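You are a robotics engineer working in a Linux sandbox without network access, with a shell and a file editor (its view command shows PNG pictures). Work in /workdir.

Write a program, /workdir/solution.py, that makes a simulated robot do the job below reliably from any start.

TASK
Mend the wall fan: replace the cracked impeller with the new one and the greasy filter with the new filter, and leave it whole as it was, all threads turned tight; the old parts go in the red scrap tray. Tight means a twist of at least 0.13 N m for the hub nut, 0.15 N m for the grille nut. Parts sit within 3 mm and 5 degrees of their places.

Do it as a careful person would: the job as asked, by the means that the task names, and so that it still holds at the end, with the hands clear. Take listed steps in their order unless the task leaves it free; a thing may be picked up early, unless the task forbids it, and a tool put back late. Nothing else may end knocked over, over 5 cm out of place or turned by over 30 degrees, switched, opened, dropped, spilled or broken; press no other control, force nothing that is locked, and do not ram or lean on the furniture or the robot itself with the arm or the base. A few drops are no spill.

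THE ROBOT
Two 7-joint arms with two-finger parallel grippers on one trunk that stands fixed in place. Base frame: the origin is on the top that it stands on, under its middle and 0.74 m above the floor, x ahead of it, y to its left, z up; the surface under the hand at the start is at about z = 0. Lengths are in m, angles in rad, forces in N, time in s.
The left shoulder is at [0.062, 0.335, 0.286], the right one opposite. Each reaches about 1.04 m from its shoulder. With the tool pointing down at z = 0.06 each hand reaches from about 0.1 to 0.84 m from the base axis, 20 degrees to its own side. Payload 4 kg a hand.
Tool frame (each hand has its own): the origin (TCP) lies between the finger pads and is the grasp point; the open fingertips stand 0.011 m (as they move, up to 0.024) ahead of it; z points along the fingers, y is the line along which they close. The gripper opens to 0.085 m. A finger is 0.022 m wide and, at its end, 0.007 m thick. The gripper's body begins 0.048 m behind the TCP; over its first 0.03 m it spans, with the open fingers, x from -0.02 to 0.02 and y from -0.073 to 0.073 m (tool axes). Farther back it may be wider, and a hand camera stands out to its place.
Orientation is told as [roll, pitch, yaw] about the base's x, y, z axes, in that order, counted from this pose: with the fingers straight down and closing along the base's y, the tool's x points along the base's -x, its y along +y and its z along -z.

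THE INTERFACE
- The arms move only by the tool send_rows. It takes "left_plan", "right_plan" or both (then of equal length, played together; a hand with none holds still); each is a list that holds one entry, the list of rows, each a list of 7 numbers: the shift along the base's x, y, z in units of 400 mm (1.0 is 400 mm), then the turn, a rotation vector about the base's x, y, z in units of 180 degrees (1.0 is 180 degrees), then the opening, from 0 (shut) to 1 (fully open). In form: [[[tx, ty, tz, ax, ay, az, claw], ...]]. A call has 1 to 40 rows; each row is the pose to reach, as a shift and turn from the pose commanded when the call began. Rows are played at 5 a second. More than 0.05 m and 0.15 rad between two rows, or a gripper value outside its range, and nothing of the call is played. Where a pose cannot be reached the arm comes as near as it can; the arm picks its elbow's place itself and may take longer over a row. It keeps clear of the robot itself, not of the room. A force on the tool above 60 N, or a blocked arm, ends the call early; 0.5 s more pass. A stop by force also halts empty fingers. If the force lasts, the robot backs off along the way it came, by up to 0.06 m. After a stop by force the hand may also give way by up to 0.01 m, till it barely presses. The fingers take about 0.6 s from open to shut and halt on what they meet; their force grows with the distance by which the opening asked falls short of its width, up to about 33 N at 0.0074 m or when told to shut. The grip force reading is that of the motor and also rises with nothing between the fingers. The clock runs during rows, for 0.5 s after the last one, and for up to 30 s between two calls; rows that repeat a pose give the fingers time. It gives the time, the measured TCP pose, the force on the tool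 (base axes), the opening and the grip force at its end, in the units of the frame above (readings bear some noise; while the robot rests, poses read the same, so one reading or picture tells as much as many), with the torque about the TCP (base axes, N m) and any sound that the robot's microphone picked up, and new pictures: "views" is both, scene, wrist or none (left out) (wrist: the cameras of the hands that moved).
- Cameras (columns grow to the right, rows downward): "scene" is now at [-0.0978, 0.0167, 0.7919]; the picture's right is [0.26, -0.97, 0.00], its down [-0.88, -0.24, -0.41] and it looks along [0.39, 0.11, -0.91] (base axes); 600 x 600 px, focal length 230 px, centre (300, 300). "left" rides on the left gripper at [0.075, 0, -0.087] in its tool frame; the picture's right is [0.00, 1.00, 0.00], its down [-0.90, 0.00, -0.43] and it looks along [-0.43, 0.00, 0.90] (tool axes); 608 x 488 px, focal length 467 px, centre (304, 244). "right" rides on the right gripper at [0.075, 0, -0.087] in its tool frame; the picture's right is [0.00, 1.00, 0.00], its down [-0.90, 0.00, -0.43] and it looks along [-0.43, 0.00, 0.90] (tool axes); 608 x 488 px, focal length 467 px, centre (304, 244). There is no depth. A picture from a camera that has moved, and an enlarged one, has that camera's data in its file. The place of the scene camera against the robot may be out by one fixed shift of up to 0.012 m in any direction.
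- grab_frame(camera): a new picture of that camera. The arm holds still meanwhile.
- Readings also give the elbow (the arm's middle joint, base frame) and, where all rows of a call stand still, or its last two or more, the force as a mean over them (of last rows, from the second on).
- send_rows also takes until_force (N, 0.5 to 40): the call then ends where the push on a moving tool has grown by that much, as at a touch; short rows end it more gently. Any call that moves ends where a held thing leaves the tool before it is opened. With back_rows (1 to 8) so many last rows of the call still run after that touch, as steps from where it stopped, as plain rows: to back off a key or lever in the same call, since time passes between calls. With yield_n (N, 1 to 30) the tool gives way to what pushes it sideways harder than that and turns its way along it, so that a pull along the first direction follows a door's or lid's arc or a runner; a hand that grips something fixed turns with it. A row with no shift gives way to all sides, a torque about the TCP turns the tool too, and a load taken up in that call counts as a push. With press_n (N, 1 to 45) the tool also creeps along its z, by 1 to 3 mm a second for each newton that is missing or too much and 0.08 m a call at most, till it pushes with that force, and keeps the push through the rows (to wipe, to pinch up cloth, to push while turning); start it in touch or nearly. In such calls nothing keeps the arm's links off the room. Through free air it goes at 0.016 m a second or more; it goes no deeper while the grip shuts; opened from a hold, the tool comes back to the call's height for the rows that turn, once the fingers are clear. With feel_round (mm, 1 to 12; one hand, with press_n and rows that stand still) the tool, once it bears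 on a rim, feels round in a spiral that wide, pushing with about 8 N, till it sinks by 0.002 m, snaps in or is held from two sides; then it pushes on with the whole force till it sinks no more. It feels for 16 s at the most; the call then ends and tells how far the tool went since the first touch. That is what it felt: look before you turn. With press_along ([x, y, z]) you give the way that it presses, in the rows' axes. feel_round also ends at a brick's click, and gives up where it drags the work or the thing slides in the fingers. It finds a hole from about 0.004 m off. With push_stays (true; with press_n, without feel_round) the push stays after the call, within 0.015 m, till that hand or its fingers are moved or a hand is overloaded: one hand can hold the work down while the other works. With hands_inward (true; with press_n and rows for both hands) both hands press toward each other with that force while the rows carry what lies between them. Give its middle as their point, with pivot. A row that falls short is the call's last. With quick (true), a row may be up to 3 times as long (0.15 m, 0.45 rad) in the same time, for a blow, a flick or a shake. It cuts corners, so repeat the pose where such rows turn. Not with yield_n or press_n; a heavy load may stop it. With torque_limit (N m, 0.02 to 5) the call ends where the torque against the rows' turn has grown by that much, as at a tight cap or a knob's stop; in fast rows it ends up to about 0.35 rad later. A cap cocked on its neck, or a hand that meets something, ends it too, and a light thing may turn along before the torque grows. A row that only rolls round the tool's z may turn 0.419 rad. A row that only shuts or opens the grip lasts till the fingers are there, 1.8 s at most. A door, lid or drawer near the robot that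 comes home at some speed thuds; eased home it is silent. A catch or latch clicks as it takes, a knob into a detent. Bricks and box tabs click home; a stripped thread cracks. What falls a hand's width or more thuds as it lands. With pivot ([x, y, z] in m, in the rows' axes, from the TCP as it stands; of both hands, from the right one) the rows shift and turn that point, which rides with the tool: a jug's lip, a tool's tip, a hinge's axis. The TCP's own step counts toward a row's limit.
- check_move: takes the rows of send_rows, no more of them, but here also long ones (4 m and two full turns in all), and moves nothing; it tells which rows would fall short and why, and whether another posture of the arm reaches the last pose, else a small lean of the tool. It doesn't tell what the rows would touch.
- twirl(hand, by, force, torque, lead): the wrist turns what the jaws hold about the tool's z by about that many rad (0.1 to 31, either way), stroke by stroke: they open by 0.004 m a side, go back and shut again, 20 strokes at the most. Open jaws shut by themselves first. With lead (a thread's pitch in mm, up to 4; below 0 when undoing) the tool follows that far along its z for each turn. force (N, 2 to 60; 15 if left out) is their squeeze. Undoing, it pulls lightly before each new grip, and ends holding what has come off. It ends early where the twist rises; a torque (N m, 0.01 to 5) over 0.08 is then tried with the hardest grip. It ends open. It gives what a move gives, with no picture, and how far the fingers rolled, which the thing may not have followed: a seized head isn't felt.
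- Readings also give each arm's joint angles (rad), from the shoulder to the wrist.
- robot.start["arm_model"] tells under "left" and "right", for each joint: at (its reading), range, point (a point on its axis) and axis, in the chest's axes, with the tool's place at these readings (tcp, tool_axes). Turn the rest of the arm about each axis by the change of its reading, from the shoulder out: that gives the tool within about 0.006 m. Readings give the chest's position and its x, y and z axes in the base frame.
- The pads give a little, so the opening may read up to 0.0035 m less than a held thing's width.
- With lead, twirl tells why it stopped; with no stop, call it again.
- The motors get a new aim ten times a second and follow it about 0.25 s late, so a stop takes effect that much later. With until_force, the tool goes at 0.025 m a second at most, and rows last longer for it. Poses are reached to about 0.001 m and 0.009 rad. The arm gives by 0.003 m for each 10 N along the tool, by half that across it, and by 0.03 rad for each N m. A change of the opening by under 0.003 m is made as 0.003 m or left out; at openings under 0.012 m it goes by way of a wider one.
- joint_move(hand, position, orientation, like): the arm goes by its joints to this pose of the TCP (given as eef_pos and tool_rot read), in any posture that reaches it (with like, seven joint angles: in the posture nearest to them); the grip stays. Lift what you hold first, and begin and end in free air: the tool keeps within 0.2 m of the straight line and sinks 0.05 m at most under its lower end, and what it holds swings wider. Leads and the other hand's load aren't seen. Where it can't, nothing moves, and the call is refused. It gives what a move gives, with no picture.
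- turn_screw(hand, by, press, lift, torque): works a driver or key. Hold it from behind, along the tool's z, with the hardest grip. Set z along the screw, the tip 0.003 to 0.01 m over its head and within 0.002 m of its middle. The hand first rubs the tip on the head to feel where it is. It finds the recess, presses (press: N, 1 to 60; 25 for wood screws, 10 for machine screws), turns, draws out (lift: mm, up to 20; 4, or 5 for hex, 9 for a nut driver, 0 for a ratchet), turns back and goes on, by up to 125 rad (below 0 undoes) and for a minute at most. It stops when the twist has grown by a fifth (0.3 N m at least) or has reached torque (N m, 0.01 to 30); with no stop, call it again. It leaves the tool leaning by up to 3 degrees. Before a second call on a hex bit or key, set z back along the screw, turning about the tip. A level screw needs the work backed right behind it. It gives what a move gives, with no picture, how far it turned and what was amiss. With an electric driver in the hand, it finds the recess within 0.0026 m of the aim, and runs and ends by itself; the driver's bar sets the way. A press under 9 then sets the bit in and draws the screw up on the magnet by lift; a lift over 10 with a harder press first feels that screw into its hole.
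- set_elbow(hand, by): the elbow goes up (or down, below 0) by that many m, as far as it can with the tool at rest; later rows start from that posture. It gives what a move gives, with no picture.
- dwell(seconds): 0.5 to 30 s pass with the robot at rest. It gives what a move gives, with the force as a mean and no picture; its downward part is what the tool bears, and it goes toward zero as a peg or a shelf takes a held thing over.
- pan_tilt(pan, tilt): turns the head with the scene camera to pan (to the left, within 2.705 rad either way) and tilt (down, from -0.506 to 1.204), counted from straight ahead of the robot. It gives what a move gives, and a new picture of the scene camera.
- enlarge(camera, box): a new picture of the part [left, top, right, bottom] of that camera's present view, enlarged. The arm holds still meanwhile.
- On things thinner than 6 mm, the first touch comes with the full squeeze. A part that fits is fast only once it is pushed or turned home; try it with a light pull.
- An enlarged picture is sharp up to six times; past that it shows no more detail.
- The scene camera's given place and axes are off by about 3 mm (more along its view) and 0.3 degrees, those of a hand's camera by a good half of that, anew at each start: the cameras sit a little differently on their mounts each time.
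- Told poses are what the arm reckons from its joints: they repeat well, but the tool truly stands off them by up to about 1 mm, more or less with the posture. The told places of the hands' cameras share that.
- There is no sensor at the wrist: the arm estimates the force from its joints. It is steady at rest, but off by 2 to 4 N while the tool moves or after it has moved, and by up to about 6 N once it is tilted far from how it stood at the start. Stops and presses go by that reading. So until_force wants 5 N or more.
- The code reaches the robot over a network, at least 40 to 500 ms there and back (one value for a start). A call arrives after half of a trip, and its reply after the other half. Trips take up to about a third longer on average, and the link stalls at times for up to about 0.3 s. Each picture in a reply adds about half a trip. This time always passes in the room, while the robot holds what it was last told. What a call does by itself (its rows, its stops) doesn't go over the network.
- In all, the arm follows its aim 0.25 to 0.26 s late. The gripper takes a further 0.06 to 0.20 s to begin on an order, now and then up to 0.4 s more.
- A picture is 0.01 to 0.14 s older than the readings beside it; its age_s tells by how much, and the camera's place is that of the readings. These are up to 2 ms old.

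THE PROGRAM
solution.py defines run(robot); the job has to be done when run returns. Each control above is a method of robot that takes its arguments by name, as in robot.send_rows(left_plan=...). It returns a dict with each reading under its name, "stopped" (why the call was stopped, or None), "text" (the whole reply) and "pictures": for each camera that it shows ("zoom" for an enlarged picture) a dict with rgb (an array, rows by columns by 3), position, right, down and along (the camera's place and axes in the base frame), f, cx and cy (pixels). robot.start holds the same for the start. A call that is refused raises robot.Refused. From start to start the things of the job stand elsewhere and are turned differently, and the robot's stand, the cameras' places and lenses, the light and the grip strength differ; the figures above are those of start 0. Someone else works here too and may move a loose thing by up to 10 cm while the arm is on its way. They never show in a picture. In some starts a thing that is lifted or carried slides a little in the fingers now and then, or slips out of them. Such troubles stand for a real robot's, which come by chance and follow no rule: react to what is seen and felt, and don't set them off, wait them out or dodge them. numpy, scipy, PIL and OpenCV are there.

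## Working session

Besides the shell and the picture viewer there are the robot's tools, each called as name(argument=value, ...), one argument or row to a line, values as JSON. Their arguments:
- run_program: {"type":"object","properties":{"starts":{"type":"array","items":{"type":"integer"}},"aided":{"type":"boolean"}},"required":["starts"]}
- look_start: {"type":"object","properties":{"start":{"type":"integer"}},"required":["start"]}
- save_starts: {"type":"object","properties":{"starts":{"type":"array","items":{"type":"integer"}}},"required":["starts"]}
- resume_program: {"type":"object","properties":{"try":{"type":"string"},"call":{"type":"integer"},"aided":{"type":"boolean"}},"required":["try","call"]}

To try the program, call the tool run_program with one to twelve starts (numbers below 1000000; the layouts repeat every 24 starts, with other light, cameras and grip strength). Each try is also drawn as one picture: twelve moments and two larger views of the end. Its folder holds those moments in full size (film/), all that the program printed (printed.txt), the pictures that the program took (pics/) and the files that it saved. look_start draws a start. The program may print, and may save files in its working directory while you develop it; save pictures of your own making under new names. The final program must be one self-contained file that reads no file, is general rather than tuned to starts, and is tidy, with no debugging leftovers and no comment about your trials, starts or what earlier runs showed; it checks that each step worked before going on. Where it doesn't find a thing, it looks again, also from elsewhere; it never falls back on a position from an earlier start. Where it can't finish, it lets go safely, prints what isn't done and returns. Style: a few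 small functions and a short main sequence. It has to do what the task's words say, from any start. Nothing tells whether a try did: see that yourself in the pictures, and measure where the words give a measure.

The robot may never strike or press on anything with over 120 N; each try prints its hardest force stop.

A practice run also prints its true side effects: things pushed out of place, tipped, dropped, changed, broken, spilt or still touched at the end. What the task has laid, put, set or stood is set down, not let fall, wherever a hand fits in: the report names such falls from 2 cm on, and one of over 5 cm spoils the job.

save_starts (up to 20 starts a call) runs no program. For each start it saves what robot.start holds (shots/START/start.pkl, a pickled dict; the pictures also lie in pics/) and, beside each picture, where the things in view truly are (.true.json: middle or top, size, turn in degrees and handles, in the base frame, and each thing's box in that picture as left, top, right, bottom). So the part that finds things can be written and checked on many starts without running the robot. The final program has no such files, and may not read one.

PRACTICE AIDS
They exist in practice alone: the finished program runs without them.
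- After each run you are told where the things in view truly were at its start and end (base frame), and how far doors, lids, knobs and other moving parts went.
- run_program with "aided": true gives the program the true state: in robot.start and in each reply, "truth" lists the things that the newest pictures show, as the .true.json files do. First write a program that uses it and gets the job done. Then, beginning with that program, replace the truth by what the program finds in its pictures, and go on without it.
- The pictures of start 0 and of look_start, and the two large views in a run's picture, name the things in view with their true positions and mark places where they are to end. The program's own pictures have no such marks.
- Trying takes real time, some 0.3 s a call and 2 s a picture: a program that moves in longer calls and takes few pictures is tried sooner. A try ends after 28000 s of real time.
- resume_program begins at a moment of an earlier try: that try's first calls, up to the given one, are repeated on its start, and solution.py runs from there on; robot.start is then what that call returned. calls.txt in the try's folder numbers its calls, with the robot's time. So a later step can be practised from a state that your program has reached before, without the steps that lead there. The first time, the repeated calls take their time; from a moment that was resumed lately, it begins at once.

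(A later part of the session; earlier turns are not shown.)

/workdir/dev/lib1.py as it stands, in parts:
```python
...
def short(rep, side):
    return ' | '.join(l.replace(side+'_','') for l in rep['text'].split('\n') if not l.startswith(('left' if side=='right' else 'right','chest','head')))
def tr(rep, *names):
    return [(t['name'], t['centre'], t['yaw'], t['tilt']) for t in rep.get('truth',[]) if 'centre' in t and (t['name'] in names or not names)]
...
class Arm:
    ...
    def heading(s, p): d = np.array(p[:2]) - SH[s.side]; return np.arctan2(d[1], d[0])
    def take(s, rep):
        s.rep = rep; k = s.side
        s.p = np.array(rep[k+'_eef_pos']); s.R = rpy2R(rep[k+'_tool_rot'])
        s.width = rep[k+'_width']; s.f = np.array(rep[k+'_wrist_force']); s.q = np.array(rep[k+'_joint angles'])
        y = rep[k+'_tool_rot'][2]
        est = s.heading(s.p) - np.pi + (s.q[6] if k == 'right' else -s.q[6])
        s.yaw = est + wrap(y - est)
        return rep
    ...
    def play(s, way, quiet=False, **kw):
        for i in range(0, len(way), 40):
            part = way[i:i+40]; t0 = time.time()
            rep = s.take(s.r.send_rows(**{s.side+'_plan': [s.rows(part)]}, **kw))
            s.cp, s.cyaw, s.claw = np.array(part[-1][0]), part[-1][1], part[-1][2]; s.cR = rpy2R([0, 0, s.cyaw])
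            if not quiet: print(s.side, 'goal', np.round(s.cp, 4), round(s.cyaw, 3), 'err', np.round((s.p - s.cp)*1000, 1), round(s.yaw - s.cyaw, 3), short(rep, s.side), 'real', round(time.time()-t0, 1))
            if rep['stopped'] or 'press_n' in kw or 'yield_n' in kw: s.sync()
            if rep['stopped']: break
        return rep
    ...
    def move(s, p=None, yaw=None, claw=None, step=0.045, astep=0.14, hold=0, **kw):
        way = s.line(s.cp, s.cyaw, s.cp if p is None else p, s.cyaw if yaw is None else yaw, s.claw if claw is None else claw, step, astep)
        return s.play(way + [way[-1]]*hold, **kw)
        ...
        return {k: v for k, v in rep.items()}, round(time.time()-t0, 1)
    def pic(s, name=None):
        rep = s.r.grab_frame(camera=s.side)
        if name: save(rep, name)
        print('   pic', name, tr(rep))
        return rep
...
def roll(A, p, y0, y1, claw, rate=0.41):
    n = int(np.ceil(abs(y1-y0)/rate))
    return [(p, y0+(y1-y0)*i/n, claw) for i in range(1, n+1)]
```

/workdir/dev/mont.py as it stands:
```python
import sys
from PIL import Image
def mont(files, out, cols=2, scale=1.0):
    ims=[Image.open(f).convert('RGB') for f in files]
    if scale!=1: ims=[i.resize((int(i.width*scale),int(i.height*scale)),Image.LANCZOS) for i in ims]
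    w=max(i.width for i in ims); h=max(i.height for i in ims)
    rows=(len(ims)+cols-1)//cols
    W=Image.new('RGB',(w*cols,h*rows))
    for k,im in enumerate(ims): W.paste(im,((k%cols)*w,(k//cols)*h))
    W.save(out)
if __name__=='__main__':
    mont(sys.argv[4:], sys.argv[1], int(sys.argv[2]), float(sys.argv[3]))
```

```bash
cd /workdir; cat $(ls -d runs/* | tail -1)/printed.txt | cut -c1-420
```

```text
right goal [ 0.22 -0.08  0.32] 0.0 err [ 0.2  0.1 -0.2] 0.0 clock: 2.6 | eef_pos: [0.2202, -0.0799, 0.3198] | tool_rot: [0.0, 0.0, 0.0] | wrist_force: [0.4, -0.8, 0.3] | torque: [0.24, -0.08, -0.02] | width: 0.0852 | grip_force: 0.1 | joint angles: [0.951, -0.016, -0.044, 1.836, -0.002, 1.323, 2.147] | elbow: [0.0599, -0.3389, 0.7071] | right joints allow a turn about the tool's z of: [5.061, -0.873] real 1.8
left goal [0.33 0.4  0.25] 0.0 err [ 0.1  0.9 -0.5] 0.0 clock: 5.5 | eef_pos: [0.3301, 0.4009, 0.2495] | tool_rot: [0.0, 0.0, 0.0] | wrist_force: [-0.2, -1.7, -0.2] | torque: [0.45, 0.01, 0.02] | width: 0.0852 | grip_force: 0.1 | joint angles: [0.059, -0.005, 0.321, 2.065, 0.002, 1.082, -2.882] | elbow: [0.0601, 0.3359, 0.7068] | left joints allow a turn about the tool's z of: [5.934, -0.175] real 2.1
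left goal [0.307 0.358 0.185] 0.0 err [ 0.3  0.7 -0.1] 0.0 clock: 7.3 | eef_pos: [0.3073, 0.3587, 0.1849] | tool_rot: [0.0, 0.002, 0.0] | wrist_force: [-0.6, -1.1, -1.0] | torque: [0.29, -0.06, 0.0] | width: 0.0376 | grip_force: 0.0 | joint angles: [0.12, 0.037, 0.25, 2.276, -0.012, 0.834, -3.004] | elbow: [0.077, 0.334, 0.7061] | left joints allow a turn about the tool's z of: [6.109, 0.0] real 1.7
left goal [0.307 0.358 0.185] -5.787 err [0.7 0.  0.1] -0.004 clock: 13.2 | eef_pos: [0.3077, 0.358, 0.1851] | tool_rot: [-0.003, 0.0, 0.492] | wrist_force: [-0.7, -0.5, -0.6] | torque: [0.11, -0.11, 0.06] | width: 0.0376 | grip_force: 0.0 | joint angles: [-1.159, 0.941, -1.915, 2.244, 0.88, 1.41, 1.506] | elbow: [0.1818, 0.6441, 0.539] | left joints allow a turn about the tool's z of: [2.094, -5.76] real 4.3
   pic None [('fan housing', [0.318, 0.285, 0.055], -82.0, 0), ('new impeller', [0.094, 0.193, 0.012], -38.0, 0), ('new filter', [0.213, -0.13, 0.011], -143.0, 0), ('fan grille', [0.318, 0.285, 0.097], -82.0, 0), ('grille nut', [0.307, 0.358, 0.107], -82.0, 0), ('grille nut', [0.328, 0.211, 0.107], -82.0, 0), ('greasy filter', [0.318, 0.285, 0.083], -82.0, 0), ('red scrap tray', [0.566, 0.481, 0.013], -135.0, 0), ('l
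left hand would fall short: row 7, 8, 9 (row 7: joint 6, 7 at its end (1 is at the shoulder); short by 0.002 m and 0.925 rad; another posture of the arm reaches the last pose)
left goal [0.307 0.358 0.125] -5.787 err [ 0.  -0.1 -0.2] 0.002 clock: 15.8 | eef_pos: [0.307, 0.3579, 0.1248] | tool_rot: [-0.001, 0.0, 0.498] | wrist_force: [-0.4, -1.2, 0.1] | torque: [0.31, -0.1, 0.03] | width: 0.0376 | grip_force: 0.1 | joint angles: [-1.084, 1.004, -1.738, 2.356, 1.047, 1.286, 1.4] | elbow: [0.2129, 0.6468, 0.517] | left joints allow a turn about the tool's z of: [2.094, -5.76] real 1.1
left goal [0.307 0.358 0.125] -0.287 err [0.1 0.5 0.2] 0.006 clock: 21.1 | eef_pos: [0.3071, 0.3585, 0.1252] | tool_rot: [0.003, -0.003, -0.281] | wrist_force: [-1.8, 1.6, 1.3] | torque: [-0.05, -0.25, -0.11] | width: 0.0268 | grip_force: 31.9 | joint angles: [0.747, 0.271, 1.049, 2.41, -0.405, 0.628, -2.241] | elbow: [0.1519, 0.2558, 0.69] | left joints allow a turn about the tool's z of: [6.283, -2.094] real 15.1
    [('fan housing', [0.318, 0.285, 0.055], -82.0, 0), ('grille nut', [0.307, 0.358, 0.108], -127.0, 0), ('grille nut', [0.328, 0.211, 0.107], -82.0, 0)]
left goal [0.307  0.358  0.1259] -0.287 err [-0.3  0.7  0.8] 0.008 clock: 33.9 | eef_pos: [0.3067, 0.3587, 0.1267] | tool_rot: [0.002, -0.005, -0.279] | wrist_force: [-2.3, 2.0, 4.0] | torque: [0.15, -0.19, 0.16] | width: 0.0268 | grip_force: 32.3 | joint angles: [0.808, 0.291, 1.14, 2.412, -0.449, 0.651, -2.183] | elbow: [0.1538, 0.245, 0.6872] | left joints allow a turn about the tool's z of: [6.283, -2.094] real 1
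    [('fan housing', [0.318, 0.285, 0.055], -82.0, 0), ('grille nut', [0.307, 0.358, 0.109], -171.0, 0), ('grille nut', [0.328, 0.211, 0.107], -82.0, 0)]
left goal [0.307  0.358  0.1268] -0.287 err [-0.4  0.7  0.3] 0.011 clock: 46.1 | eef_pos: [0.3066, 0.3587, 0.1271] | tool_rot: [0.005, -0.002, -0.276] | wrist_force: [-0.6, 3.6, 1.0] | torque: [0.12, 0.05, -0.03] | width: 0.0268 | grip_force: 31.6 | joint angles: [0.656, 0.232, 0.918, 2.405, -0.316, 0.614, -2.356] | elbow: [0.146, 0.2742, 0.694] | left joints allow a turn about the tool's z of: [6.283, -2.094] real 1
    [('fan housing', [0.318, 0.285, 0.055], -82.0, 0), ('grille nut', [0.307, 0.358, 0.11], 146.0, 0), ('grille nut', [0.328, 0.211, 0.107], -82.0, 0)]
left goal [0.307  0.358  0.1276] -0.287 err [0.3 0.6 0.6] 0.004 clock: 58.1 | eef_pos: [0.3073, 0.3586, 0.1282] | tool_rot: [0.003, 0.0, -0.283] | wrist_force: [-3.5, 2.9, 4.2] | torque: [0.31, -0.25, -0.14] | width: 0.0268 | grip_force: 32.0 | joint angles: [0.796, 0.279, 1.112, 2.403, -0.415, 0.651, -2.222] | elbow: [0.151, 0.25, 0.6888] | left joints allow a turn about the tool's z of: [6.283, -2.094] real 15.4
    [('fan housing', [0.318, 0.285, 0.055], -82.0, 0), ('grille nut', [0.307, 0.358, 0.11], 102.0, 0), ('grille nut', [0.328, 0.211, 0.107], -82.0, 0)]
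left goal [0.307  0.358  0.1285] -0.287 err [0.  0.4 0.8] 0.009 clock: 70.7 | eef_pos: [0.307, 0.3584, 0.1293] | tool_rot: [0.002, -0.002, -0.278] | wrist_force: [-2.3, 3.9, 2.7] | torque: [0.03, -0.16, -0.04] | width: 0.0268 | grip_force: 31.7 | joint angles: [0.796, 0.274, 1.114, 2.403, -0.408, 0.654, -2.231] | elbow: [0.1499, 0.251, 0.6891] | left joints allow a turn about the tool's z of: [6.283, -2.094] real 16.
    [('fan housing', [0.318, 0.285, 0.055], -82.0, 0), ('grille nut', [0.307, 0.358, 0.111], 58.0, 0), ('grille nut', [0.328, 0.211, 0.107], -82.0, 0)]
left goal [0.307  0.358  0.1294] -0.287 err [0.2 0.4 1.4] 0.009 clock: 82.5 | eef_pos: [0.3072, 0.3584, 0.1308] | tool_rot: [0.005, -0.002, -0.278] | wrist_force: [-2.7, 2.3, 4.5] | torque: [0.17, -0.03, 0.1] | width: 0.0268 | grip_force: 31.9 | joint angles: [0.792, 0.26, 1.094, 2.402, -0.38, 0.651, -2.269] | elbow: [0.146, 0.255, 0.6911] | left joints allow a turn about the tool's z of: [6.283, -2.094] real 15.1
    [('fan housing', [0.318, 0.285, 0.055], -82.0, 0), ('grille nut', [0.307, 0.358, 0.112], 15.0, 0), ('grille nut', [0.328, 0.211, 0.107], -82.0, 0)]
left goal [0.307  0.358  0.1303] -0.287 err [0.1 0.1 0.8] 0.004 clock: 95.0 | eef_pos: [0.3071, 0.3581, 0.1311] | tool_rot: [0.0, -0.004, -0.283] | wrist_force: [-1.7, -0.2, -2.0] | torque: [0.06, -0.31, -0.1] | width: 0.0264 | grip_force: 31.6 | joint angles: [0.829, 0.278, 1.157, 2.403, -0.422, 0.667, -2.204] | elbow: [0.149, 0.2468, 0.6889] | left joints allow a turn about the tool's z of: [6.283, -2.094] real 15.
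    [('fan housing', [0.318, 0.284, 0.055], -82.0, 0), ('grille nut', [0.307, 0.357, 0.113], -30.0, 0), ('grille nut', [0.328, 0.211, 0.107], -82.0, 0)]
left goal [0.307  0.358  0.1312] -0.287 err [0.1 0.  0.3] -0.001 clock: 106.9 | eef_pos: [0.3071, 0.358, 0.1315] | tool_rot: [0.004, 0.0, -0.288] | wrist_force: [0.2, 0.2, -0.2] | torque: [0.1, -0.26, 0.12] | width: 0.0264 | grip_force: 31.8 | joint angles: [0.838, 0.279, 1.161, 2.4, -0.415, 0.668, -2.211] | elbow: [0.148, 0.2461, 0.689] | left joints allow a turn about the tool's z of: [6.283, -2.094] real 17.0
    [('fan housing', [0.318, 0.284, 0.055], -82.0, 0), ('grille nut', [0.307, 0.358, 0.113], -74.0, 1), ('grille nut', [0.328, 0.211, 0.107], -82.0, 0)]
left goal [0.307  0.358  0.1512] -0.287 err [ 0.  -0.1  0.3] 0.001 clock: 109.5 | eef_pos: [0.307, 0.3579, 0.1515] | tool_rot: [0.003, -0.002, -0.286] | wrist_force: [-0.5, 0.6, -0.1] | torque: [-0.19, -0.09, -0.03] | width: 0.0264 | grip_force: 31.8 | joint angles: [0.958, 0.209, 1.257, 2.367, -0.298, 0.728, -2.339] | elbow: [0.1221, 0.2591, 0.696] | left joints allow a turn about the tool's z of: [5.76, -2.094] rea
left goal [0.307  0.358  0.1812] -0.287 err [-0.2 -0.5  0. ] 0.002 clock: 110.8 | eef_pos: [0.3068, 0.3575, 0.1812] | tool_rot: [0.003, 0.0, -0.285] | wrist_force: [-1.9, 0.4, -1.2] | torque: [0.03, -0.4, -0.17] | width: 0.0264 | grip_force: 31.5 | joint angles: [1.182, 0.068, 1.391, 2.309, -0.089, 0.82, -2.587] | elbow: [0.0828, 0.301, 0.705] | left joints allow a turn about the tool's z of: [5.76, -2.094] real 1.8
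   pic None [('fan housing', [0.318, 0.284, 0.055], -82.0, 0), ('new impeller', [0.094, 0.193, 0.012], -38.0, 0), ('new filter', [0.213, -0.13, 0.011], -143.0, 0), ('fan grille', [0.318, 0.284, 0.097], -82.0, 0), ('grille nut', [0.307, 0.357, 0.163], -74.0, 1), ('grille nut', [0.328, 0.211, 0.107], -82.0, 0), ('greasy filter', [0.318, 0.284, 0.083], -82.0, 0), ('red scrap tray', [0.566, 0.481, 0.013], -135.0, 0), ('l
```

```bash
cd /workdir; python3 - <<'EOF'
s=open('dev/lib1.py').read()
s=s.replace("""if not quiet: print(s.side, 'goal', np.round(s.cp, 4), round(s.cyaw, 3), 'err', np.round((s.p - s.cp)*1000, 1), round(s.yaw - s.cyaw, 3), short(rep, s.side), 'real', round(time.time()-t0, 1))""",
"""if not quiet: print(s.side[0], rep['clock'], np.round(s.p, 4), round(s.yaw, 2), 'e', np.round((s.p - s.cp)*1000, 1), 'f', s.f, 'tz', rep[s.side+'_torque'][2], 'w', s.width, extra(rep))""")
s=s.replace("print('   pic', name, tr(rep))","print('   pic', name, tr(rep, *names)) if names else 0").replace("def pic(s, name=None):","def pic(s, name=None, *names):")
s+='''
def extra(rep):
    return ' | '.join(l[:130] for l in rep['text'].split('\\n') if not l.startswith(('left_','right_','chest','head','clock','left joints','right joints')))
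'''
open('dev/lib1.py','w').write(s)
EOF
cat >> dev/lib1.py <<'EOF'
def undo(A, c, z, wide, strokes=9, sign=1, names=()):
    h = A.heading(c); lo, hi = h-5.4, h-0.9
    if sign < 0: lo, hi = hi, lo
    p = np.array([c[0], c[1], z]); op = wide/0.085
    A.move(p+[0,0,0.06], A.cyaw, claw=op)
    A.play(roll(A, A.cp, A.cyaw, lo, op)); A.pic()
    A.move(p, step=0.02)
    for k in range(strokes):
        A.play([(p, lo, 0.0)] + roll(A, p, lo, hi, 0.0))
        if names: A.pic(None, *names)
        if k == strokes-1: break
        p2 = p + [0,0,0.00072]
        A.play([(p, hi, op)] + [(p2, hi, op)] + roll(A, p2, hi, lo, op), quiet=True); p = p2
    A.move(p+[0,0,0.02], step=0.004, until_force=6)
def setdown(A, xy, z, yaw=None, high=0.18, op=0.5):
    A.move([*A.cp[:2], high]); A.move([*xy, high], yaw); A.move([*xy, z+0.012])
    A.move([*xy, z-0.012], step=0.004, until_force=6); A.move(claw=op); A.pic(); A.move([*xy, high])
EOF
cat > dev/e6.py <<'EOF'
def run(robot):
    A = Arm(robot,'left')
    rep = robot.grab_frame(camera='scene')
    setdown(A, [0.34,0.50], 0.026)
    undo(A, [0.328,0.211], 0.125, 0.038)
    setdown(A, [0.385,0.535], 0.026)
    yaw = np.radians(-82)
    A.move([0.318,0.284,0.19], yaw, claw=0.45); A.pic('g0','fan grille')
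    A.move([0.318,0.284,0.125], step=0.02); A.move(claw=0.0); A.pic()
    A.take(robot.dwell(seconds=1)); print(A.f)
    A.move([0.318,0.284,0.15], step=0.005); A.pic('g1','fan grille','fan housing','greasy filter')
    A.take(robot.dwell(seconds=1)); print(A.f)
    setdown(A, [0.50,0.665], 0.046, np.radians(-135))
    A.move([0.318,0.284,0.19], yaw, claw=0.45); rep=A.pic('g2'); print([t for t in rep['truth']])
    A.move([0.318,0.284,0.13], yaw); A.pic('g3')
EOF
cat dev/lib1.py dev/e6.py > solution.py
```

```text
(no output)
```

resume_program(
  try="008_start11",
  call=33,
  aided=true,
)

```text
start 11: the program ran to its end; ended at 258 s after 57 calls; force stops 0; side effects: none; picture: runs/009_start11/film.png
truly, at the start (base frame, m): fan housing middle [0.318, 0.285, 0.055], turned -82.0 degrees; new impeller middle [0.094, 0.193, 0.012], turned -38.0 degrees; new filter middle [0.213, -0.13, 0.011], turned -143.0 degrees; fan grille middle [0.318, 0.285, 0.097], turned -82.0 degrees; grille nut middle [0.307, 0.358, 0.107], turned -82.0 degrees; grille nut middle [0.328, 0.211, 0.107], turned -82.0 degrees; greasy filter middle [0.318, 0.285, 0.083], turned -82.0 degrees; red scrap tray top [0.566, 0.481, 0.004], turned -135.0 degrees; leaflet middle [0.521, 0.08, 0.133], turned -145.0 degrees; red scrap tray middle [0.566, 0.481, 0.013], turned -135.0 degrees
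truly, at the end (base frame, m): fan housing middle [0.317, 0.283, 0.055], turned -82.0 degrees; new impeller middle [0.094, 0.193, 0.012], turned -38.0 degrees; new filter middle [0.213, -0.13, 0.011], turned -143.0 degrees; fan grille middle [0.5, 0.664, 0.018], turned -135.0 degrees; greasy filter middle [0.317, 0.283, 0.083], turned -82.0 degrees; leaflet middle [0.521, 0.08, 0.133], turned -145.0 degrees; red scrap tray middle [0.566, 0.481, 0.013], turned -135.0 degrees
 0.2841 0.1252] -1.44 e [-0.5  0.1  0.2] f [-0.9 -0.4  0.4] tz 0.04 w 0.018 
[-1.1 -1.4  0.1]
l 236.4 [0.3179 0.2837 0.15  ] -1.44 e [-0.1 -0.3  0. ] f [-0.8 -0.9 -0.9] tz 0.15 w 0.018 
   pic g1 [('fan housing', [0.317, 0.283, 0.055], -82.0, 0), ('fan grille', [0.317, 0.283, 0.122], -82.0, 0), ('greasy filter', [0.317, 0.283, 0.083], -82.0, 0)]
[-0.9 -0.8 -0.9]
l 240.1 [0.3174 0.2839 0.1802] -1.44 e [-0.6 -0.1  0.2] f [-1.6 -0.2 -2.2] tz -0.09 w 0.018 
l 243.2 [0.4999 0.6661 0.1797] -2.36 e [-0.1  1.1 -0.3] f [-0.7 -0.4 -3.5] tz 0.05 w 0.018 
l 244.8 [0.5001 0.6656 0.0576] -2.35 e [ 0.1  0.6 -0.4] f [-1.9 -0.6 -2.6] tz 0.1 w 0.018 
l 246.8 [0.5006 0.6651 0.046 ] -2.35 e [ 0.6  0.1 12. ] f [ 0.2  0.8 -0.1] tz 0.04 w 0.018 stopped in row 5 (left hand): the force on the tool changed by as much as was asked; the commanded pose now lies on the row's line
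l 248.6 [0.4998 0.6649 0.0459] -2.35 e [-0.8 -0.2 -0.1] f [-0.1  0.3 -0.9] tz 0.09 w 0.0424 
l 251.5 [0.4997 0.6654 0.1794] -2.35 e [-0.3  0.4 -0.6] f [ 0.1 -1.  -1. ] tz 0.04 w 0.0424 
l 255.2 [0.3184 0.2842 0.1902] -1.44 e [0.4 0.2 0.2] f [-0.7 -0.8 -1.7] tz 0.02 w 0.0384 
[{'name': 'fan housing', 'centre': [0.317, 0.283, 0.055], 'size': [0.17, 0.17, 0.11], 'yaw': -82.0, 'tilt': 0, 'foot_top_z': [0.0, 0.11]}, {'name': 'new impeller', 'centre': [0.094, 0.193, 0.012], 'size': [0.103, 0.104, 0.024], 'yaw': -38.0, 'tilt': 0, 'foot_top_z': [0.0, 0.024]}, {'name': 'new filter', 'centre': [0.213, -0.13, 0.011], 'size': [0.124, 0.124, 0.021], 'yaw': -143.0, 'tilt': 0, 'foot_top_z': [0.0, 0.021]}, {'name': 'fan grille', 'centre': [0.5, 0.664, 0.018], 'size': [0.17, 0.17, 0.036], 'yaw': -135.0, 'tilt': 0, 'foot_top_z': [0.0, 0.036]}, {'name': 'grille nut', 'centre': [0.34, 0.499, 0.008], 'size': [0.027, 0.027, 0.016], 'yaw': -75.0, 'tilt': 0, 'foot_top_z': [0.0, 0.016]}, {'name': 'grille nut', 'centre': [0.385, 0.534, 0.008], 'size': [0.027, 0.027, 0.016], 'yaw': 79.0, 'tilt': 0, 'foot_top_z': [0.0, 0.016]}, {'name': 'greasy filter', 'centre': [0.317, 0.283, 0.083], 'size': [0.124, 0.124, 0.021], 'yaw': -82.0, 'tilt': 0, 'foot_top_z': [0.072, 0.093]}, {'name': 'leaflet', 'centre': [0.521, 0.08, 0.133], 'size': [0.42, 0.193, 0.265], 'yaw': -145.0, 'tilt': 0, 'foot_top_z': [0.0, 0.265]}, {'name': 'red scrap tray', 'centre': [0.566, 0.481, 0.013], 'size': [0.28, 0.16, 0.025], 'yaw': -135.0, 'tilt': 0, 'foot_top_z': [0.0, 0.025]}]
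l 257.4 [0.3177 0.2852 0.13  ] -1.44 e [-0.3  1.2  0. ] f [-1.8 -0.2 -0.6] tz 0.0 w 0.0384
```

```bash
cd /workdir; R=$(ls -d runs/* | tail -1); cat $R/printed.txt | cut -c1-200 | tail -n 32;  python3 dev/mont.py /tmp/a.png 3 0.85 $(ls $R/pics/*_left.png | tail -n 6)
```

```text
l 146.5 [0.3279 0.2101 0.1265] -1.31 e [-0.1 -0.9  0.8] f [-1.4 -1.8  2. ] tz 0.07 w 0.0264 
l 155.5 [0.3274 0.2096 0.1264] -1.31 e [-0.6 -1.4 -0. ] f [-3.1 -0.9  0.4] tz -0.12 w 0.0268 
l 164.9 [0.328  0.2091 0.1273] -1.32 e [ 0.  -1.9  0.1] f [-1.8 -3.7 -1.9] tz -0.04 w 0.0264 
l 174.3 [0.3272 0.2095 0.1282] -1.31 e [-0.8 -1.5  0.3] f [-3.9 -2.2 -0.1] tz 0.07 w 0.0268 
l 183.5 [0.3282 0.209  0.1292] -1.31 e [ 0.2 -2.   0.6] f [-1.4 -3.7  0.3] tz -0.02 w 0.0264 
l 192.7 [0.3272 0.2102 0.1298] -1.31 e [-0.8 -0.8  0.5] f [-3.6 -1.8 -0.2] tz -0.05 w 0.0268 
l 201.9 [0.3278 0.2094 0.1302] -1.31 e [-0.2 -1.6  0.2] f [-4.7 -0.3  1.1] tz -0.09 w 0.0264 
l 211.6 [0.328  0.2103 0.1311] -1.31 e [ 0.  -0.7  0.3] f [-1.7 -1.5  1.3] tz 0.03 w 0.0268 
l 213.5 [0.3277 0.2111 0.1504] -1.31 e [-0.3  0.1 -0.4] f [-0.2 -1.5 -1.6] tz -0.11 w 0.0268 
l 214.8 [0.3274 0.2118 0.1802] -1.31 e [-0.6  0.8  0.2] f [-1.3 -1.2 -1.4] tz -0.09 w 0.0268 
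l 217.2 [0.385  0.5353 0.1794] -1.31 e [ 0.   0.3 -0.6] f [-0.3 -0.5 -1.3] tz 0.13 w 0.0268 
l 219.1 [0.3845 0.5344 0.038 ] -1.31 e [-0.5 -0.6 -0. ] f [-3.3 -0.9 -1.1] tz 0.05 w 0.0268 
l 221.4 [0.3849 0.5348 0.0259] -1.31 e [-0.1 -0.2 11.9] f [-2.5  1.1  0.5] tz -0.01 w 0.0268 stopped in row 6 (left hand): the force on the tool changed by as much as was asked; the commanded pose now
l 223.1 [0.3851 0.535  0.0259] -1.31 e [0.2 0.2 0. ] f [-1.6  0.9  0.4] tz -0.11 w 0.0424 
l 225.6 [0.3848 0.535  0.1807] -1.31 e [-0.2  0.   0.7] f [ 1.4 -1.1  0.4] tz -0.07 w 0.0424 
l 227.8 [0.3179 0.284  0.1899] -1.44 e [-0.1  0.  -0.1] f [-0.6  0.4 -0.1] tz 0.03 w 0.0384 
   pic g0 [('fan grille', [0.317, 0.283, 0.097], -82.0, 0)]
l 230.2 [0.3181 0.2842 0.1243] -1.44 e [ 0.1  0.2 -0.7] f [-1.  -0.8  0.6] tz 0.09 w 0.0384 
l 231.8 [0.3175 0.2841 0.1252] -1.44 e [-0.5  0.1  0.2] f [-0.9 -0.4  0.4] tz 0.04 w 0.018 
[-1.1 -1.4  0.1]
l 236.4 [0.3179 0.2837 0.15  ] -1.44 e [-0.1 -0.3  0. ] f [-0.8 -0.9 -0.9] tz 0.15 w 0.018 
   pic g1 [('fan housing', [0.317, 0.283, 0.055], -82.0, 0), ('fan grille', [0.317, 0.283, 0.122], -82.0, 0), ('greasy filter', [0.317, 0.283, 0.083], -82.0, 0)]
[-0.9 -0.8 -0.9]
l 240.1 [0.3174 0.2839 0.1802] -1.44 e [-0.6 -0.1  0.2] f [-1.6 -0.2 -2.2] tz -0.09 w 0.018 
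l 243.2 [0.4999 0.6661 0.1797] -2.36 e [-0.1  1.1 -0.3] f [-0.7 -0.4 -3.5] tz 0.05 w 0.018 
l 244.8 [0.5001 0.6656 0.0576] -2.35 e [ 0.1  0.6 -0.4] f [-1.9 -0.6 -2.6] tz 0.1 w 0.018 
l 246.8 [0.5006 0.6651 0.046 ] -2.35 e [ 0.6  0.1 12. ] f [ 0.2  0.8 -0.1] tz 0.04 w 0.018 stopped in row 5 (left hand): the force on the tool changed by as much as was asked; the commanded pose now l
l 248.6 [0.4998 0.6649 0.0459] -2.35 e [-0.8 -0.2 -0.1] f [-0.1  0.3 -0.9] tz 0.09 w 0.0424 
l 251.5 [0.4997 0.6654 0.1794] -2.35 e [-0.3  0.4 -0.6] f [ 0.1 -1.  -1. ] tz 0.04 w 0.0424 
l 255.2 [0.3184 0.2842 0.1902] -1.44 e [0.4 0.2 0.2] f [-0.7 -0.8 -1.7] tz 0.02 w 0.0384 
[{'name': 'fan housing', 'centre': [0.317, 0.283, 0.055], 'size': [0.17, 0.17, 0.11], 'yaw': -82.0, 'tilt': 0, 'foot_top_z': [0.0, 0.11]}, {'name': 'new impeller', 'centre': [0.094, 0.193, 0.012], 'si
l 257.4 [0.3177 0.2852 0.13  ] -1.44 e [-0.3  1.2  0. ] f [-1.8 -0.2 -0.6] tz 0.0 w 0.0384 
```

View /tmp/a.png

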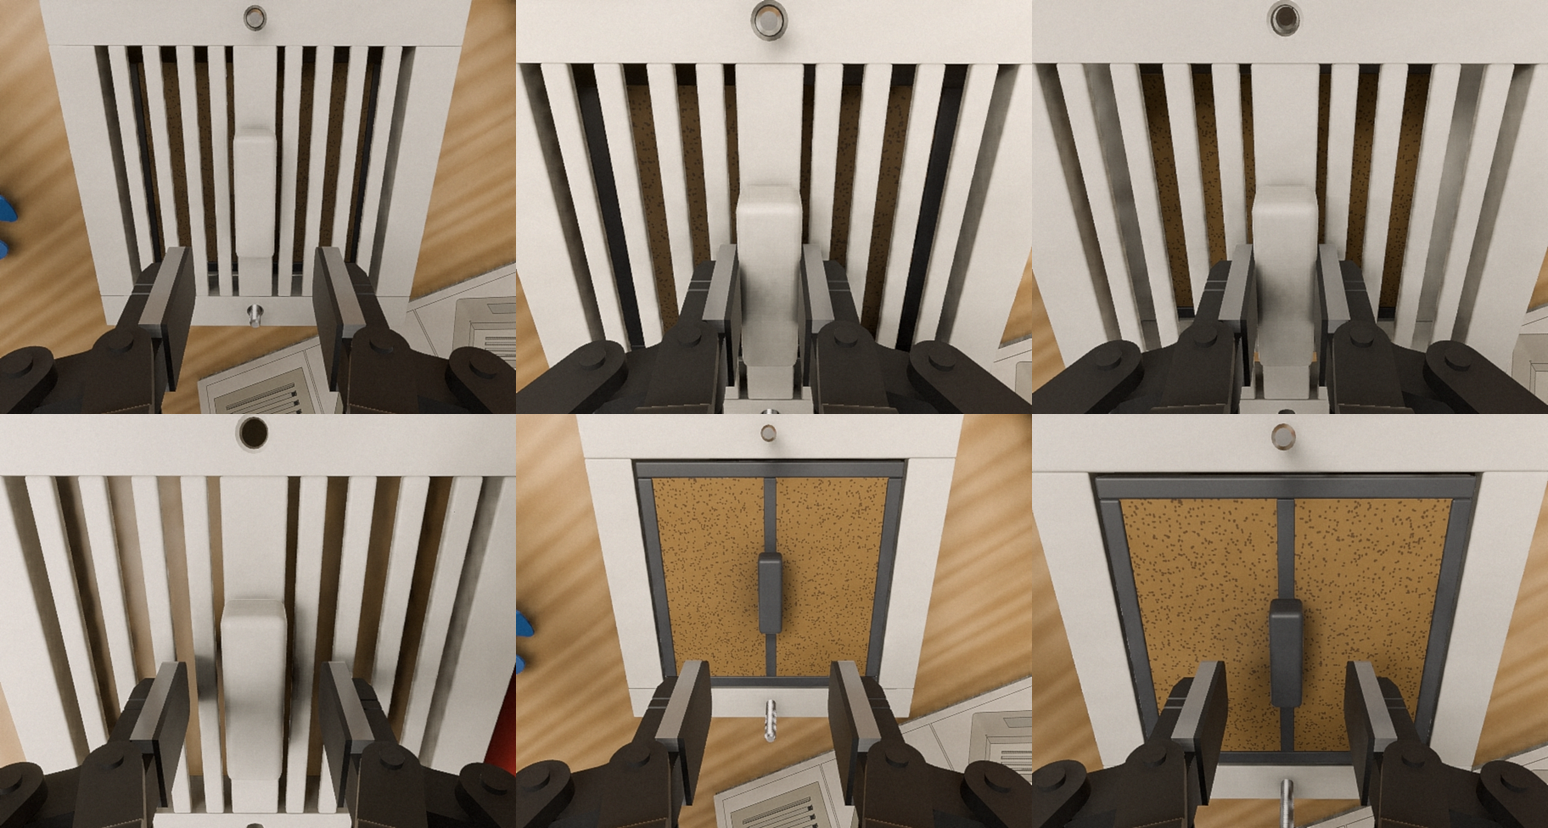

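```bash
cd /workdir; cat > dev/e7.py <<'EOF'
def run(robot):
    A = Arm(robot,'left')
    yaw = np.radians(-82); c=[0.317,0.283]
    A.move([*c,0.104], yaw, step=0.02); A.move(claw=0.0); A.pic()
    A.move([*c,0.14], step=0.01); A.pic('f1','greasy filter')
    setdown(A, [0.566-0.05,0.481-0.05], 0.036, np.radians(-135))
    A.move([*c,0.19], yaw, claw=0.45); rep=A.pic('h1'); print([(t['name'],t['centre'],t['size'],t['yaw'],t['foot_top_z']) for t in rep['truth'] if 'centre' in t])
    A.move([*c,0.13], yaw); A.pic('h2')
    robot.enlarge(camera='left', box=[152,122,456,366])
EOF
cat dev/lib1.py dev/e7.py > solution.py; tail -1 runs/009_start11/calls.txt
```

```text
90 258.0 s grab_frame
```

resume_program(
  try="009_start11",
  call=90,
  aided=true,
)

```text
start 11: the program ran to its end; ended at 283 s after 17 calls; force stops 0; side effects: none; picture: runs/010_start11/film.png
truly, at the start (base frame, m): fan housing middle [0.318, 0.285, 0.055], turned -82.0 degrees; new impeller middle [0.094, 0.193, 0.012], turned -38.0 degrees; new filter middle [0.213, -0.13, 0.011], turned -143.0 degrees; fan grille middle [0.318, 0.285, 0.097], turned -82.0 degrees; grille nut middle [0.307, 0.358, 0.107], turned -82.0 degrees; grille nut middle [0.328, 0.211, 0.107], turned -82.0 degrees; greasy filter middle [0.318, 0.285, 0.083], turned -82.0 degrees; red scrap tray top [0.566, 0.481, 0.004], turned -135.0 degrees; leaflet middle [0.521, 0.08, 0.133], turned -145.0 degrees; red scrap tray middle [0.566, 0.481, 0.013], turned -135.0 degrees
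truly, at the end (base frame, m): fan housing middle [0.317, 0.283, 0.055], turned -82.0 degrees; new impeller middle [0.094, 0.193, 0.012], turned -38.0 degrees; new filter middle [0.213, -0.13, 0.011], turned -143.0 degrees; fan grille middle [0.5, 0.664, 0.018], turned -135.0 degrees; hub nut middle [0.317, 0.283, 0.061], turned -82.0 degrees; cracked impeller middle [0.317, 0.282, 0.04], turned -82.0 degrees; leaflet middle [0.521, 0.08, 0.133], turned -145.0 degrees; red scrap tray middle [0.566, 0.481, 0.013], turned -135.0 degrees
l 259.7 [0.3166 0.283  0.1039] -1.43 e [-0.4  0.  -0.1] f [-1.4  0.1  1.3] tz 0.14 w 0.0384 
l 261.2 [0.3168 0.2829 0.104 ] -1.43 e [-0.2 -0.1  0. ] f [-1.4  0.1  1.2] tz 0.14 w 0.012 
l 263.6 [0.317  0.2831 0.1395] -1.43 e [ 0.   0.1 -0.5] f [-1.  -1.1 -1.8] tz 0.02 w 0.012 
   pic f1 [('greasy filter', [0.317, 0.283, 0.118], -82.0, 0)]
l 265.4 [0.3168 0.2829 0.1796] -1.43 e [-0.2 -0.1 -0.4] f [ 0.7 -0.2 -1.2] tz -0.08 w 0.012 
l 268.5 [0.5155 0.4298 0.1794] -2.35 e [-0.5 -1.2 -0.6] f [-1.3 -0.6  0.1] tz -0.03 w 0.012 
l 270.0 [0.5156 0.4298 0.0473] -2.35 e [-0.4 -1.2 -0.7] f [0.6 0.5 0. ] tz 0.09 w 0.012 
l 272.0 [0.5154 0.4302 0.036 ] -2.35 e [-0.6 -0.8 12. ] f [ 0.1 -1.8 -0.2] tz 0.0 w 0.012 stopped in row 5 (left hand): the force on the tool changed by as much as was asked; the commanded pose now lies on the row's line
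l 273.6 [0.5154 0.4301 0.0359] -2.35 e [ 0.  -0.1 -0.1] f [ 0.2 -1.8 -0.8] tz -0.03 w 0.0428 
l 276.7 [0.5163 0.4316 0.1792] -2.35 e [ 0.3  0.6 -0.8] f [-0.1 -0.6  0.2] tz 0.01 w 0.0428 
l 279.2 [0.3171 0.2828 0.1899] -1.43 e [ 0.1 -0.2 -0.1] f [-0.1 -1.7 -1. ] tz 0.11 w 0.038 
[('fan housing', [0.317, 0.283, 0.055], [0.17, 0.17, 0.11], -82.0, [0.0, 0.11]), ('new impeller', [0.094, 0.193, 0.012], [0.103, 0.104, 0.024], -38.0, [0.0, 0.024]), ('new filter', [0.213, -0.13, 0.011], [0.124, 0.124, 0.021], -143.0, [0.0, 0.021]), ('fan grille', [0.5, 0.664, 0.018], [0.17, 0.17, 0.036], -135.0, [0.0, 0.036]), ('hub nut', [0.317, 0.283, 0.061], [0.026, 0.026, 0.018], -82.0, [0.052, 0.07]), ('grille nut', [0.34, 0.499, 0.008], [0.027, 0.027, 0.016], -75.0, [0.0, 0.016]), ('grille nut', [0.385, 0.534, 0.008], [0.027, 0.027, 0.016], 79.0, [0.0, 0.016]), ('cracked impeller', [0.317, 0.282, 0.04], [0.103, 0.104, 0.024], -82.0, [0.028, 0.052]), ('greasy filter', [0.516, 0.43, 0.015], [0.124, 0.124, 0.021], -135.0, [0.004, 0.025]), ('leaflet', [0.521, 0.08, 0.133], [0.42, 0.193, 0.265], -145.0, [0.0, 0.265]), ('red scrap tray', [0.566, 0.481, 0.013], [0.28, 0.16, 0.025], -135.0, [0.0, 0.025])]
l 281.2 [0.3174 0.2834 0.1287] -1.43 e [ 0.4  0.4 -1.3] f [-0.8 -0.7  0.9] tz 0.12 w 0.038
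```

```bash
cd /workdir; R=$(ls -d runs/* | tail -1);  python3 dev/mont.py /tmp/a.png 3 0.85 $(ls $R/pics/*.png | tail -n 6)
```

```text
(no output)
```

View /tmp/a.png

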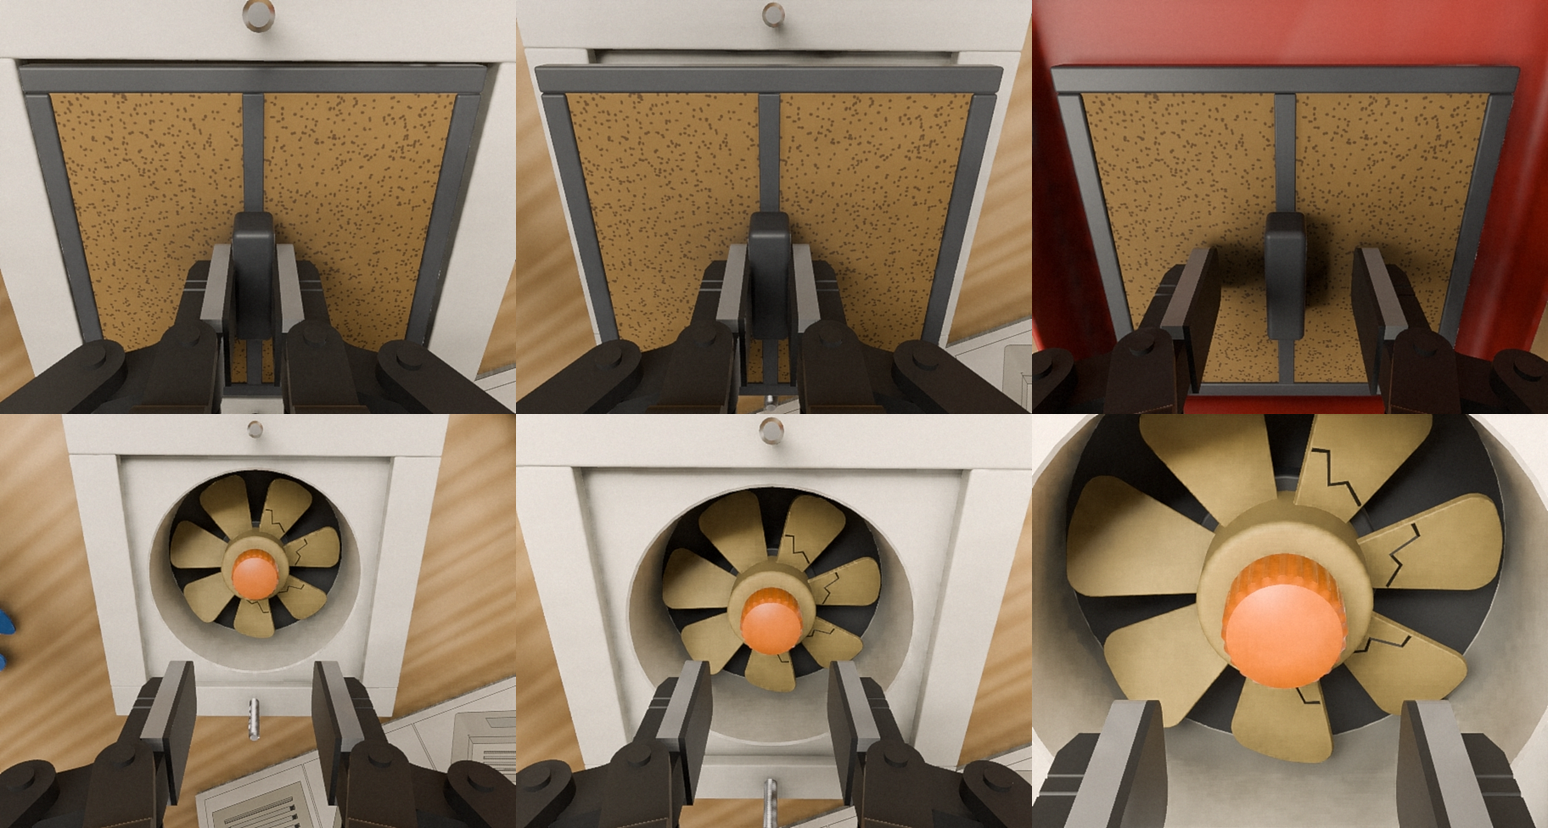

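```bash
cd /workdir; cat > dev/e8.py <<'EOF'
def run(robot):
    A = Arm(robot,'left')
    c=[0.317,0.283]; N=('hub nut','cracked impeller','fan housing')
    h=A.heading(c); op=0.038/0.085
    A.play(roll(A, A.cp, A.cyaw, h-4, op))
    A.move([*c,0.079], step=0.02); A.move(claw=0.0); A.pic(None,*N)
    for k in range(4):
        A.play(roll(A, A.cp, A.cyaw, A.cyaw+0.4, 0.0, 0.04), torque_limit=0.3); A.pic(None,*N)
        if A.rep['stopped']: break
EOF
cat dev/lib1.py dev/e8.py > solution.py; tail -1 runs/010_start11/calls.txt
```

```text
107 282.3 s enlarge
```

resume_program(
  try="010_start11",
  call=106,
  aided=true,
)

```text
start 11: the program ran to its end; ended at 306 s after 12 calls; force stops 0; side effects: wf spinner is still touched; picture: runs/011_start11/film.png
truly, at the start (base frame, m): fan housing middle [0.318, 0.285, 0.055], turned -82.0 degrees; new impeller middle [0.094, 0.193, 0.012], turned -38.0 degrees; new filter middle [0.213, -0.13, 0.011], turned -143.0 degrees; fan grille middle [0.318, 0.285, 0.097], turned -82.0 degrees; grille nut middle [0.307, 0.358, 0.107], turned -82.0 degrees; grille nut middle [0.328, 0.211, 0.107], turned -82.0 degrees; greasy filter middle [0.318, 0.285, 0.083], turned -82.0 degrees; red scrap tray top [0.566, 0.481, 0.004], turned -135.0 degrees; leaflet middle [0.521, 0.08, 0.133], turned -145.0 degrees; red scrap tray middle [0.566, 0.481, 0.013], turned -135.0 degrees
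truly, at the end (base frame, m): fan housing middle [0.317, 0.283, 0.055], turned -82.0 degrees; new impeller middle [0.094, 0.193, 0.012], turned -38.0 degrees; new filter middle [0.213, -0.13, 0.011], turned -143.0 degrees; fan grille middle [0.5, 0.664, 0.018], turned -135.0 degrees; hub nut middle [0.317, 0.283, 0.061], turned 9.0 degrees; grille nut middle [0.34, 0.499, 0.008], turned -75.0 degrees; grille nut middle [0.385, 0.534, 0.008], turned 79.0 degrees; cracked impeller middle [0.317, 0.282, 0.04], turned -82.0 degrees; greasy filter middle [0.516, 0.43, 0.015], turned -135.0 degrees; leaflet middle [0.521, 0.08, 0.133], turned -145.0 degrees; red scrap tray middle [0.566, 0.481, 0.013], turned -135.0 degrees
l 284.8 [0.3179 0.2833 0.1293] -4.19 e [0.4 0.  0.1] f [-0.2 -0.8  1.2] tz 0.05 w 0.038 
l 286.4 [0.3171 0.2825 0.0795] -4.18 e [ 0.1 -0.5  0.5] f [-0.9 -0.8  0.1] tz 0.18 w 0.038 
l 288.0 [0.318  0.283  0.0795] -4.18 e [1.  0.  0.5] f [0.9 1.4 1.2] tz 0.01 w 0.026 
   pic None [('fan housing', [0.317, 0.283, 0.055], -82.0, 0), ('hub nut', [0.317, 0.283, 0.061], -82.0, 0), ('cracked impeller', [0.317, 0.282, 0.04], -82.0, 0)]
l 293.2 [0.3182 0.2832 0.0796] -3.79 e [1.2 0.2 0.6] f [2.  4.3 0.3] tz 0.02 w 0.026 
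   pic None [('fan housing', [0.317, 0.283, 0.055], -82.0, 0), ('hub nut', [0.317, 0.283, 0.061], -60.0, 0), ('cracked impeller', [0.317, 0.282, 0.04], -82.0, 0)]
l 296.8 [0.3181 0.2832 0.0795] -3.39 e [1.1 0.2 0.5] f [1.8 0.3 1.1] tz 0.14 w 0.026 
   pic None [('fan housing', [0.317, 0.283, 0.055], -82.0, 0), ('hub nut', [0.317, 0.283, 0.061], -37.0, 0), ('cracked impeller', [0.317, 0.282, 0.04], -82.0, 0)]
l 301.5 [0.318  0.2833 0.0796] -2.98 e [1.  0.3 0.6] f [2.3 0.5 1.7] tz 0.06 w 0.026 
   pic None [('fan housing', [0.317, 0.283, 0.055], -82.0, 0), ('hub nut', [0.317, 0.283, 0.061], -13.0, 0), ('cracked impeller', [0.317, 0.282, 0.04], -82.0, 0)]
l 305.3 [0.3179 0.2833 0.0797] -2.59 e [0.9 0.3 0.7] f [1.  4.7 1. ] tz -0.06 w 0.026 
   pic None [('fan housing', [0.317, 0.283, 0.055], -82.0, 0), ('hub nut', [0.317, 0.283, 0.061], 9.0, 0), ('cracked impeller', [0.317, 0.282, 0.04], -82.0, 0)]
```

```bash
cd /workdir; cat > dev/e9.py <<'EOF'
def run(robot):
    A = Arm(robot,'left')
    c=[0.317,0.283]; N=('hub nut','cracked impeller','fan housing')
    A.move(claw=0.45)
    undo(A, c, 0.079, 0.038, strokes=9, names=('hub nut',))
    A.move([*c,0.13], step=0.01); A.pic(None,*N)
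    setdown(A, [0.24,0.09], 0.027)
    yaw=np.radians(-82)
    A.move([*c,0.18], yaw, claw=0.6); A.pic('i0',*N)
    A.move([*c,0.11], yaw); A.pic('i1')
    A.move([*c,0.066], yaw, step=0.005, until_force=6); A.pic()
    A.move(claw=0.0); A.pic(None,*N)
    A.move([*c,0.11], step=0.005, until_force=8); A.pic(None,*N)
    setdown(A, [0.566+0.052,0.481+0.052], 0.042, op=0.65)
    A.move([*c,0.18], yaw, claw=0.6); A.pic('s0')
    A.move([*c,0.11], yaw); A.pic('s1')
    robot.enlarge(camera='left', box=[228,160,380,282])
EOF
cat dev/lib1.py dev/e9.py > solution.py; tail -1 runs/011_start11/calls.txt
```

```text
118 305.7 s grab_frame
```

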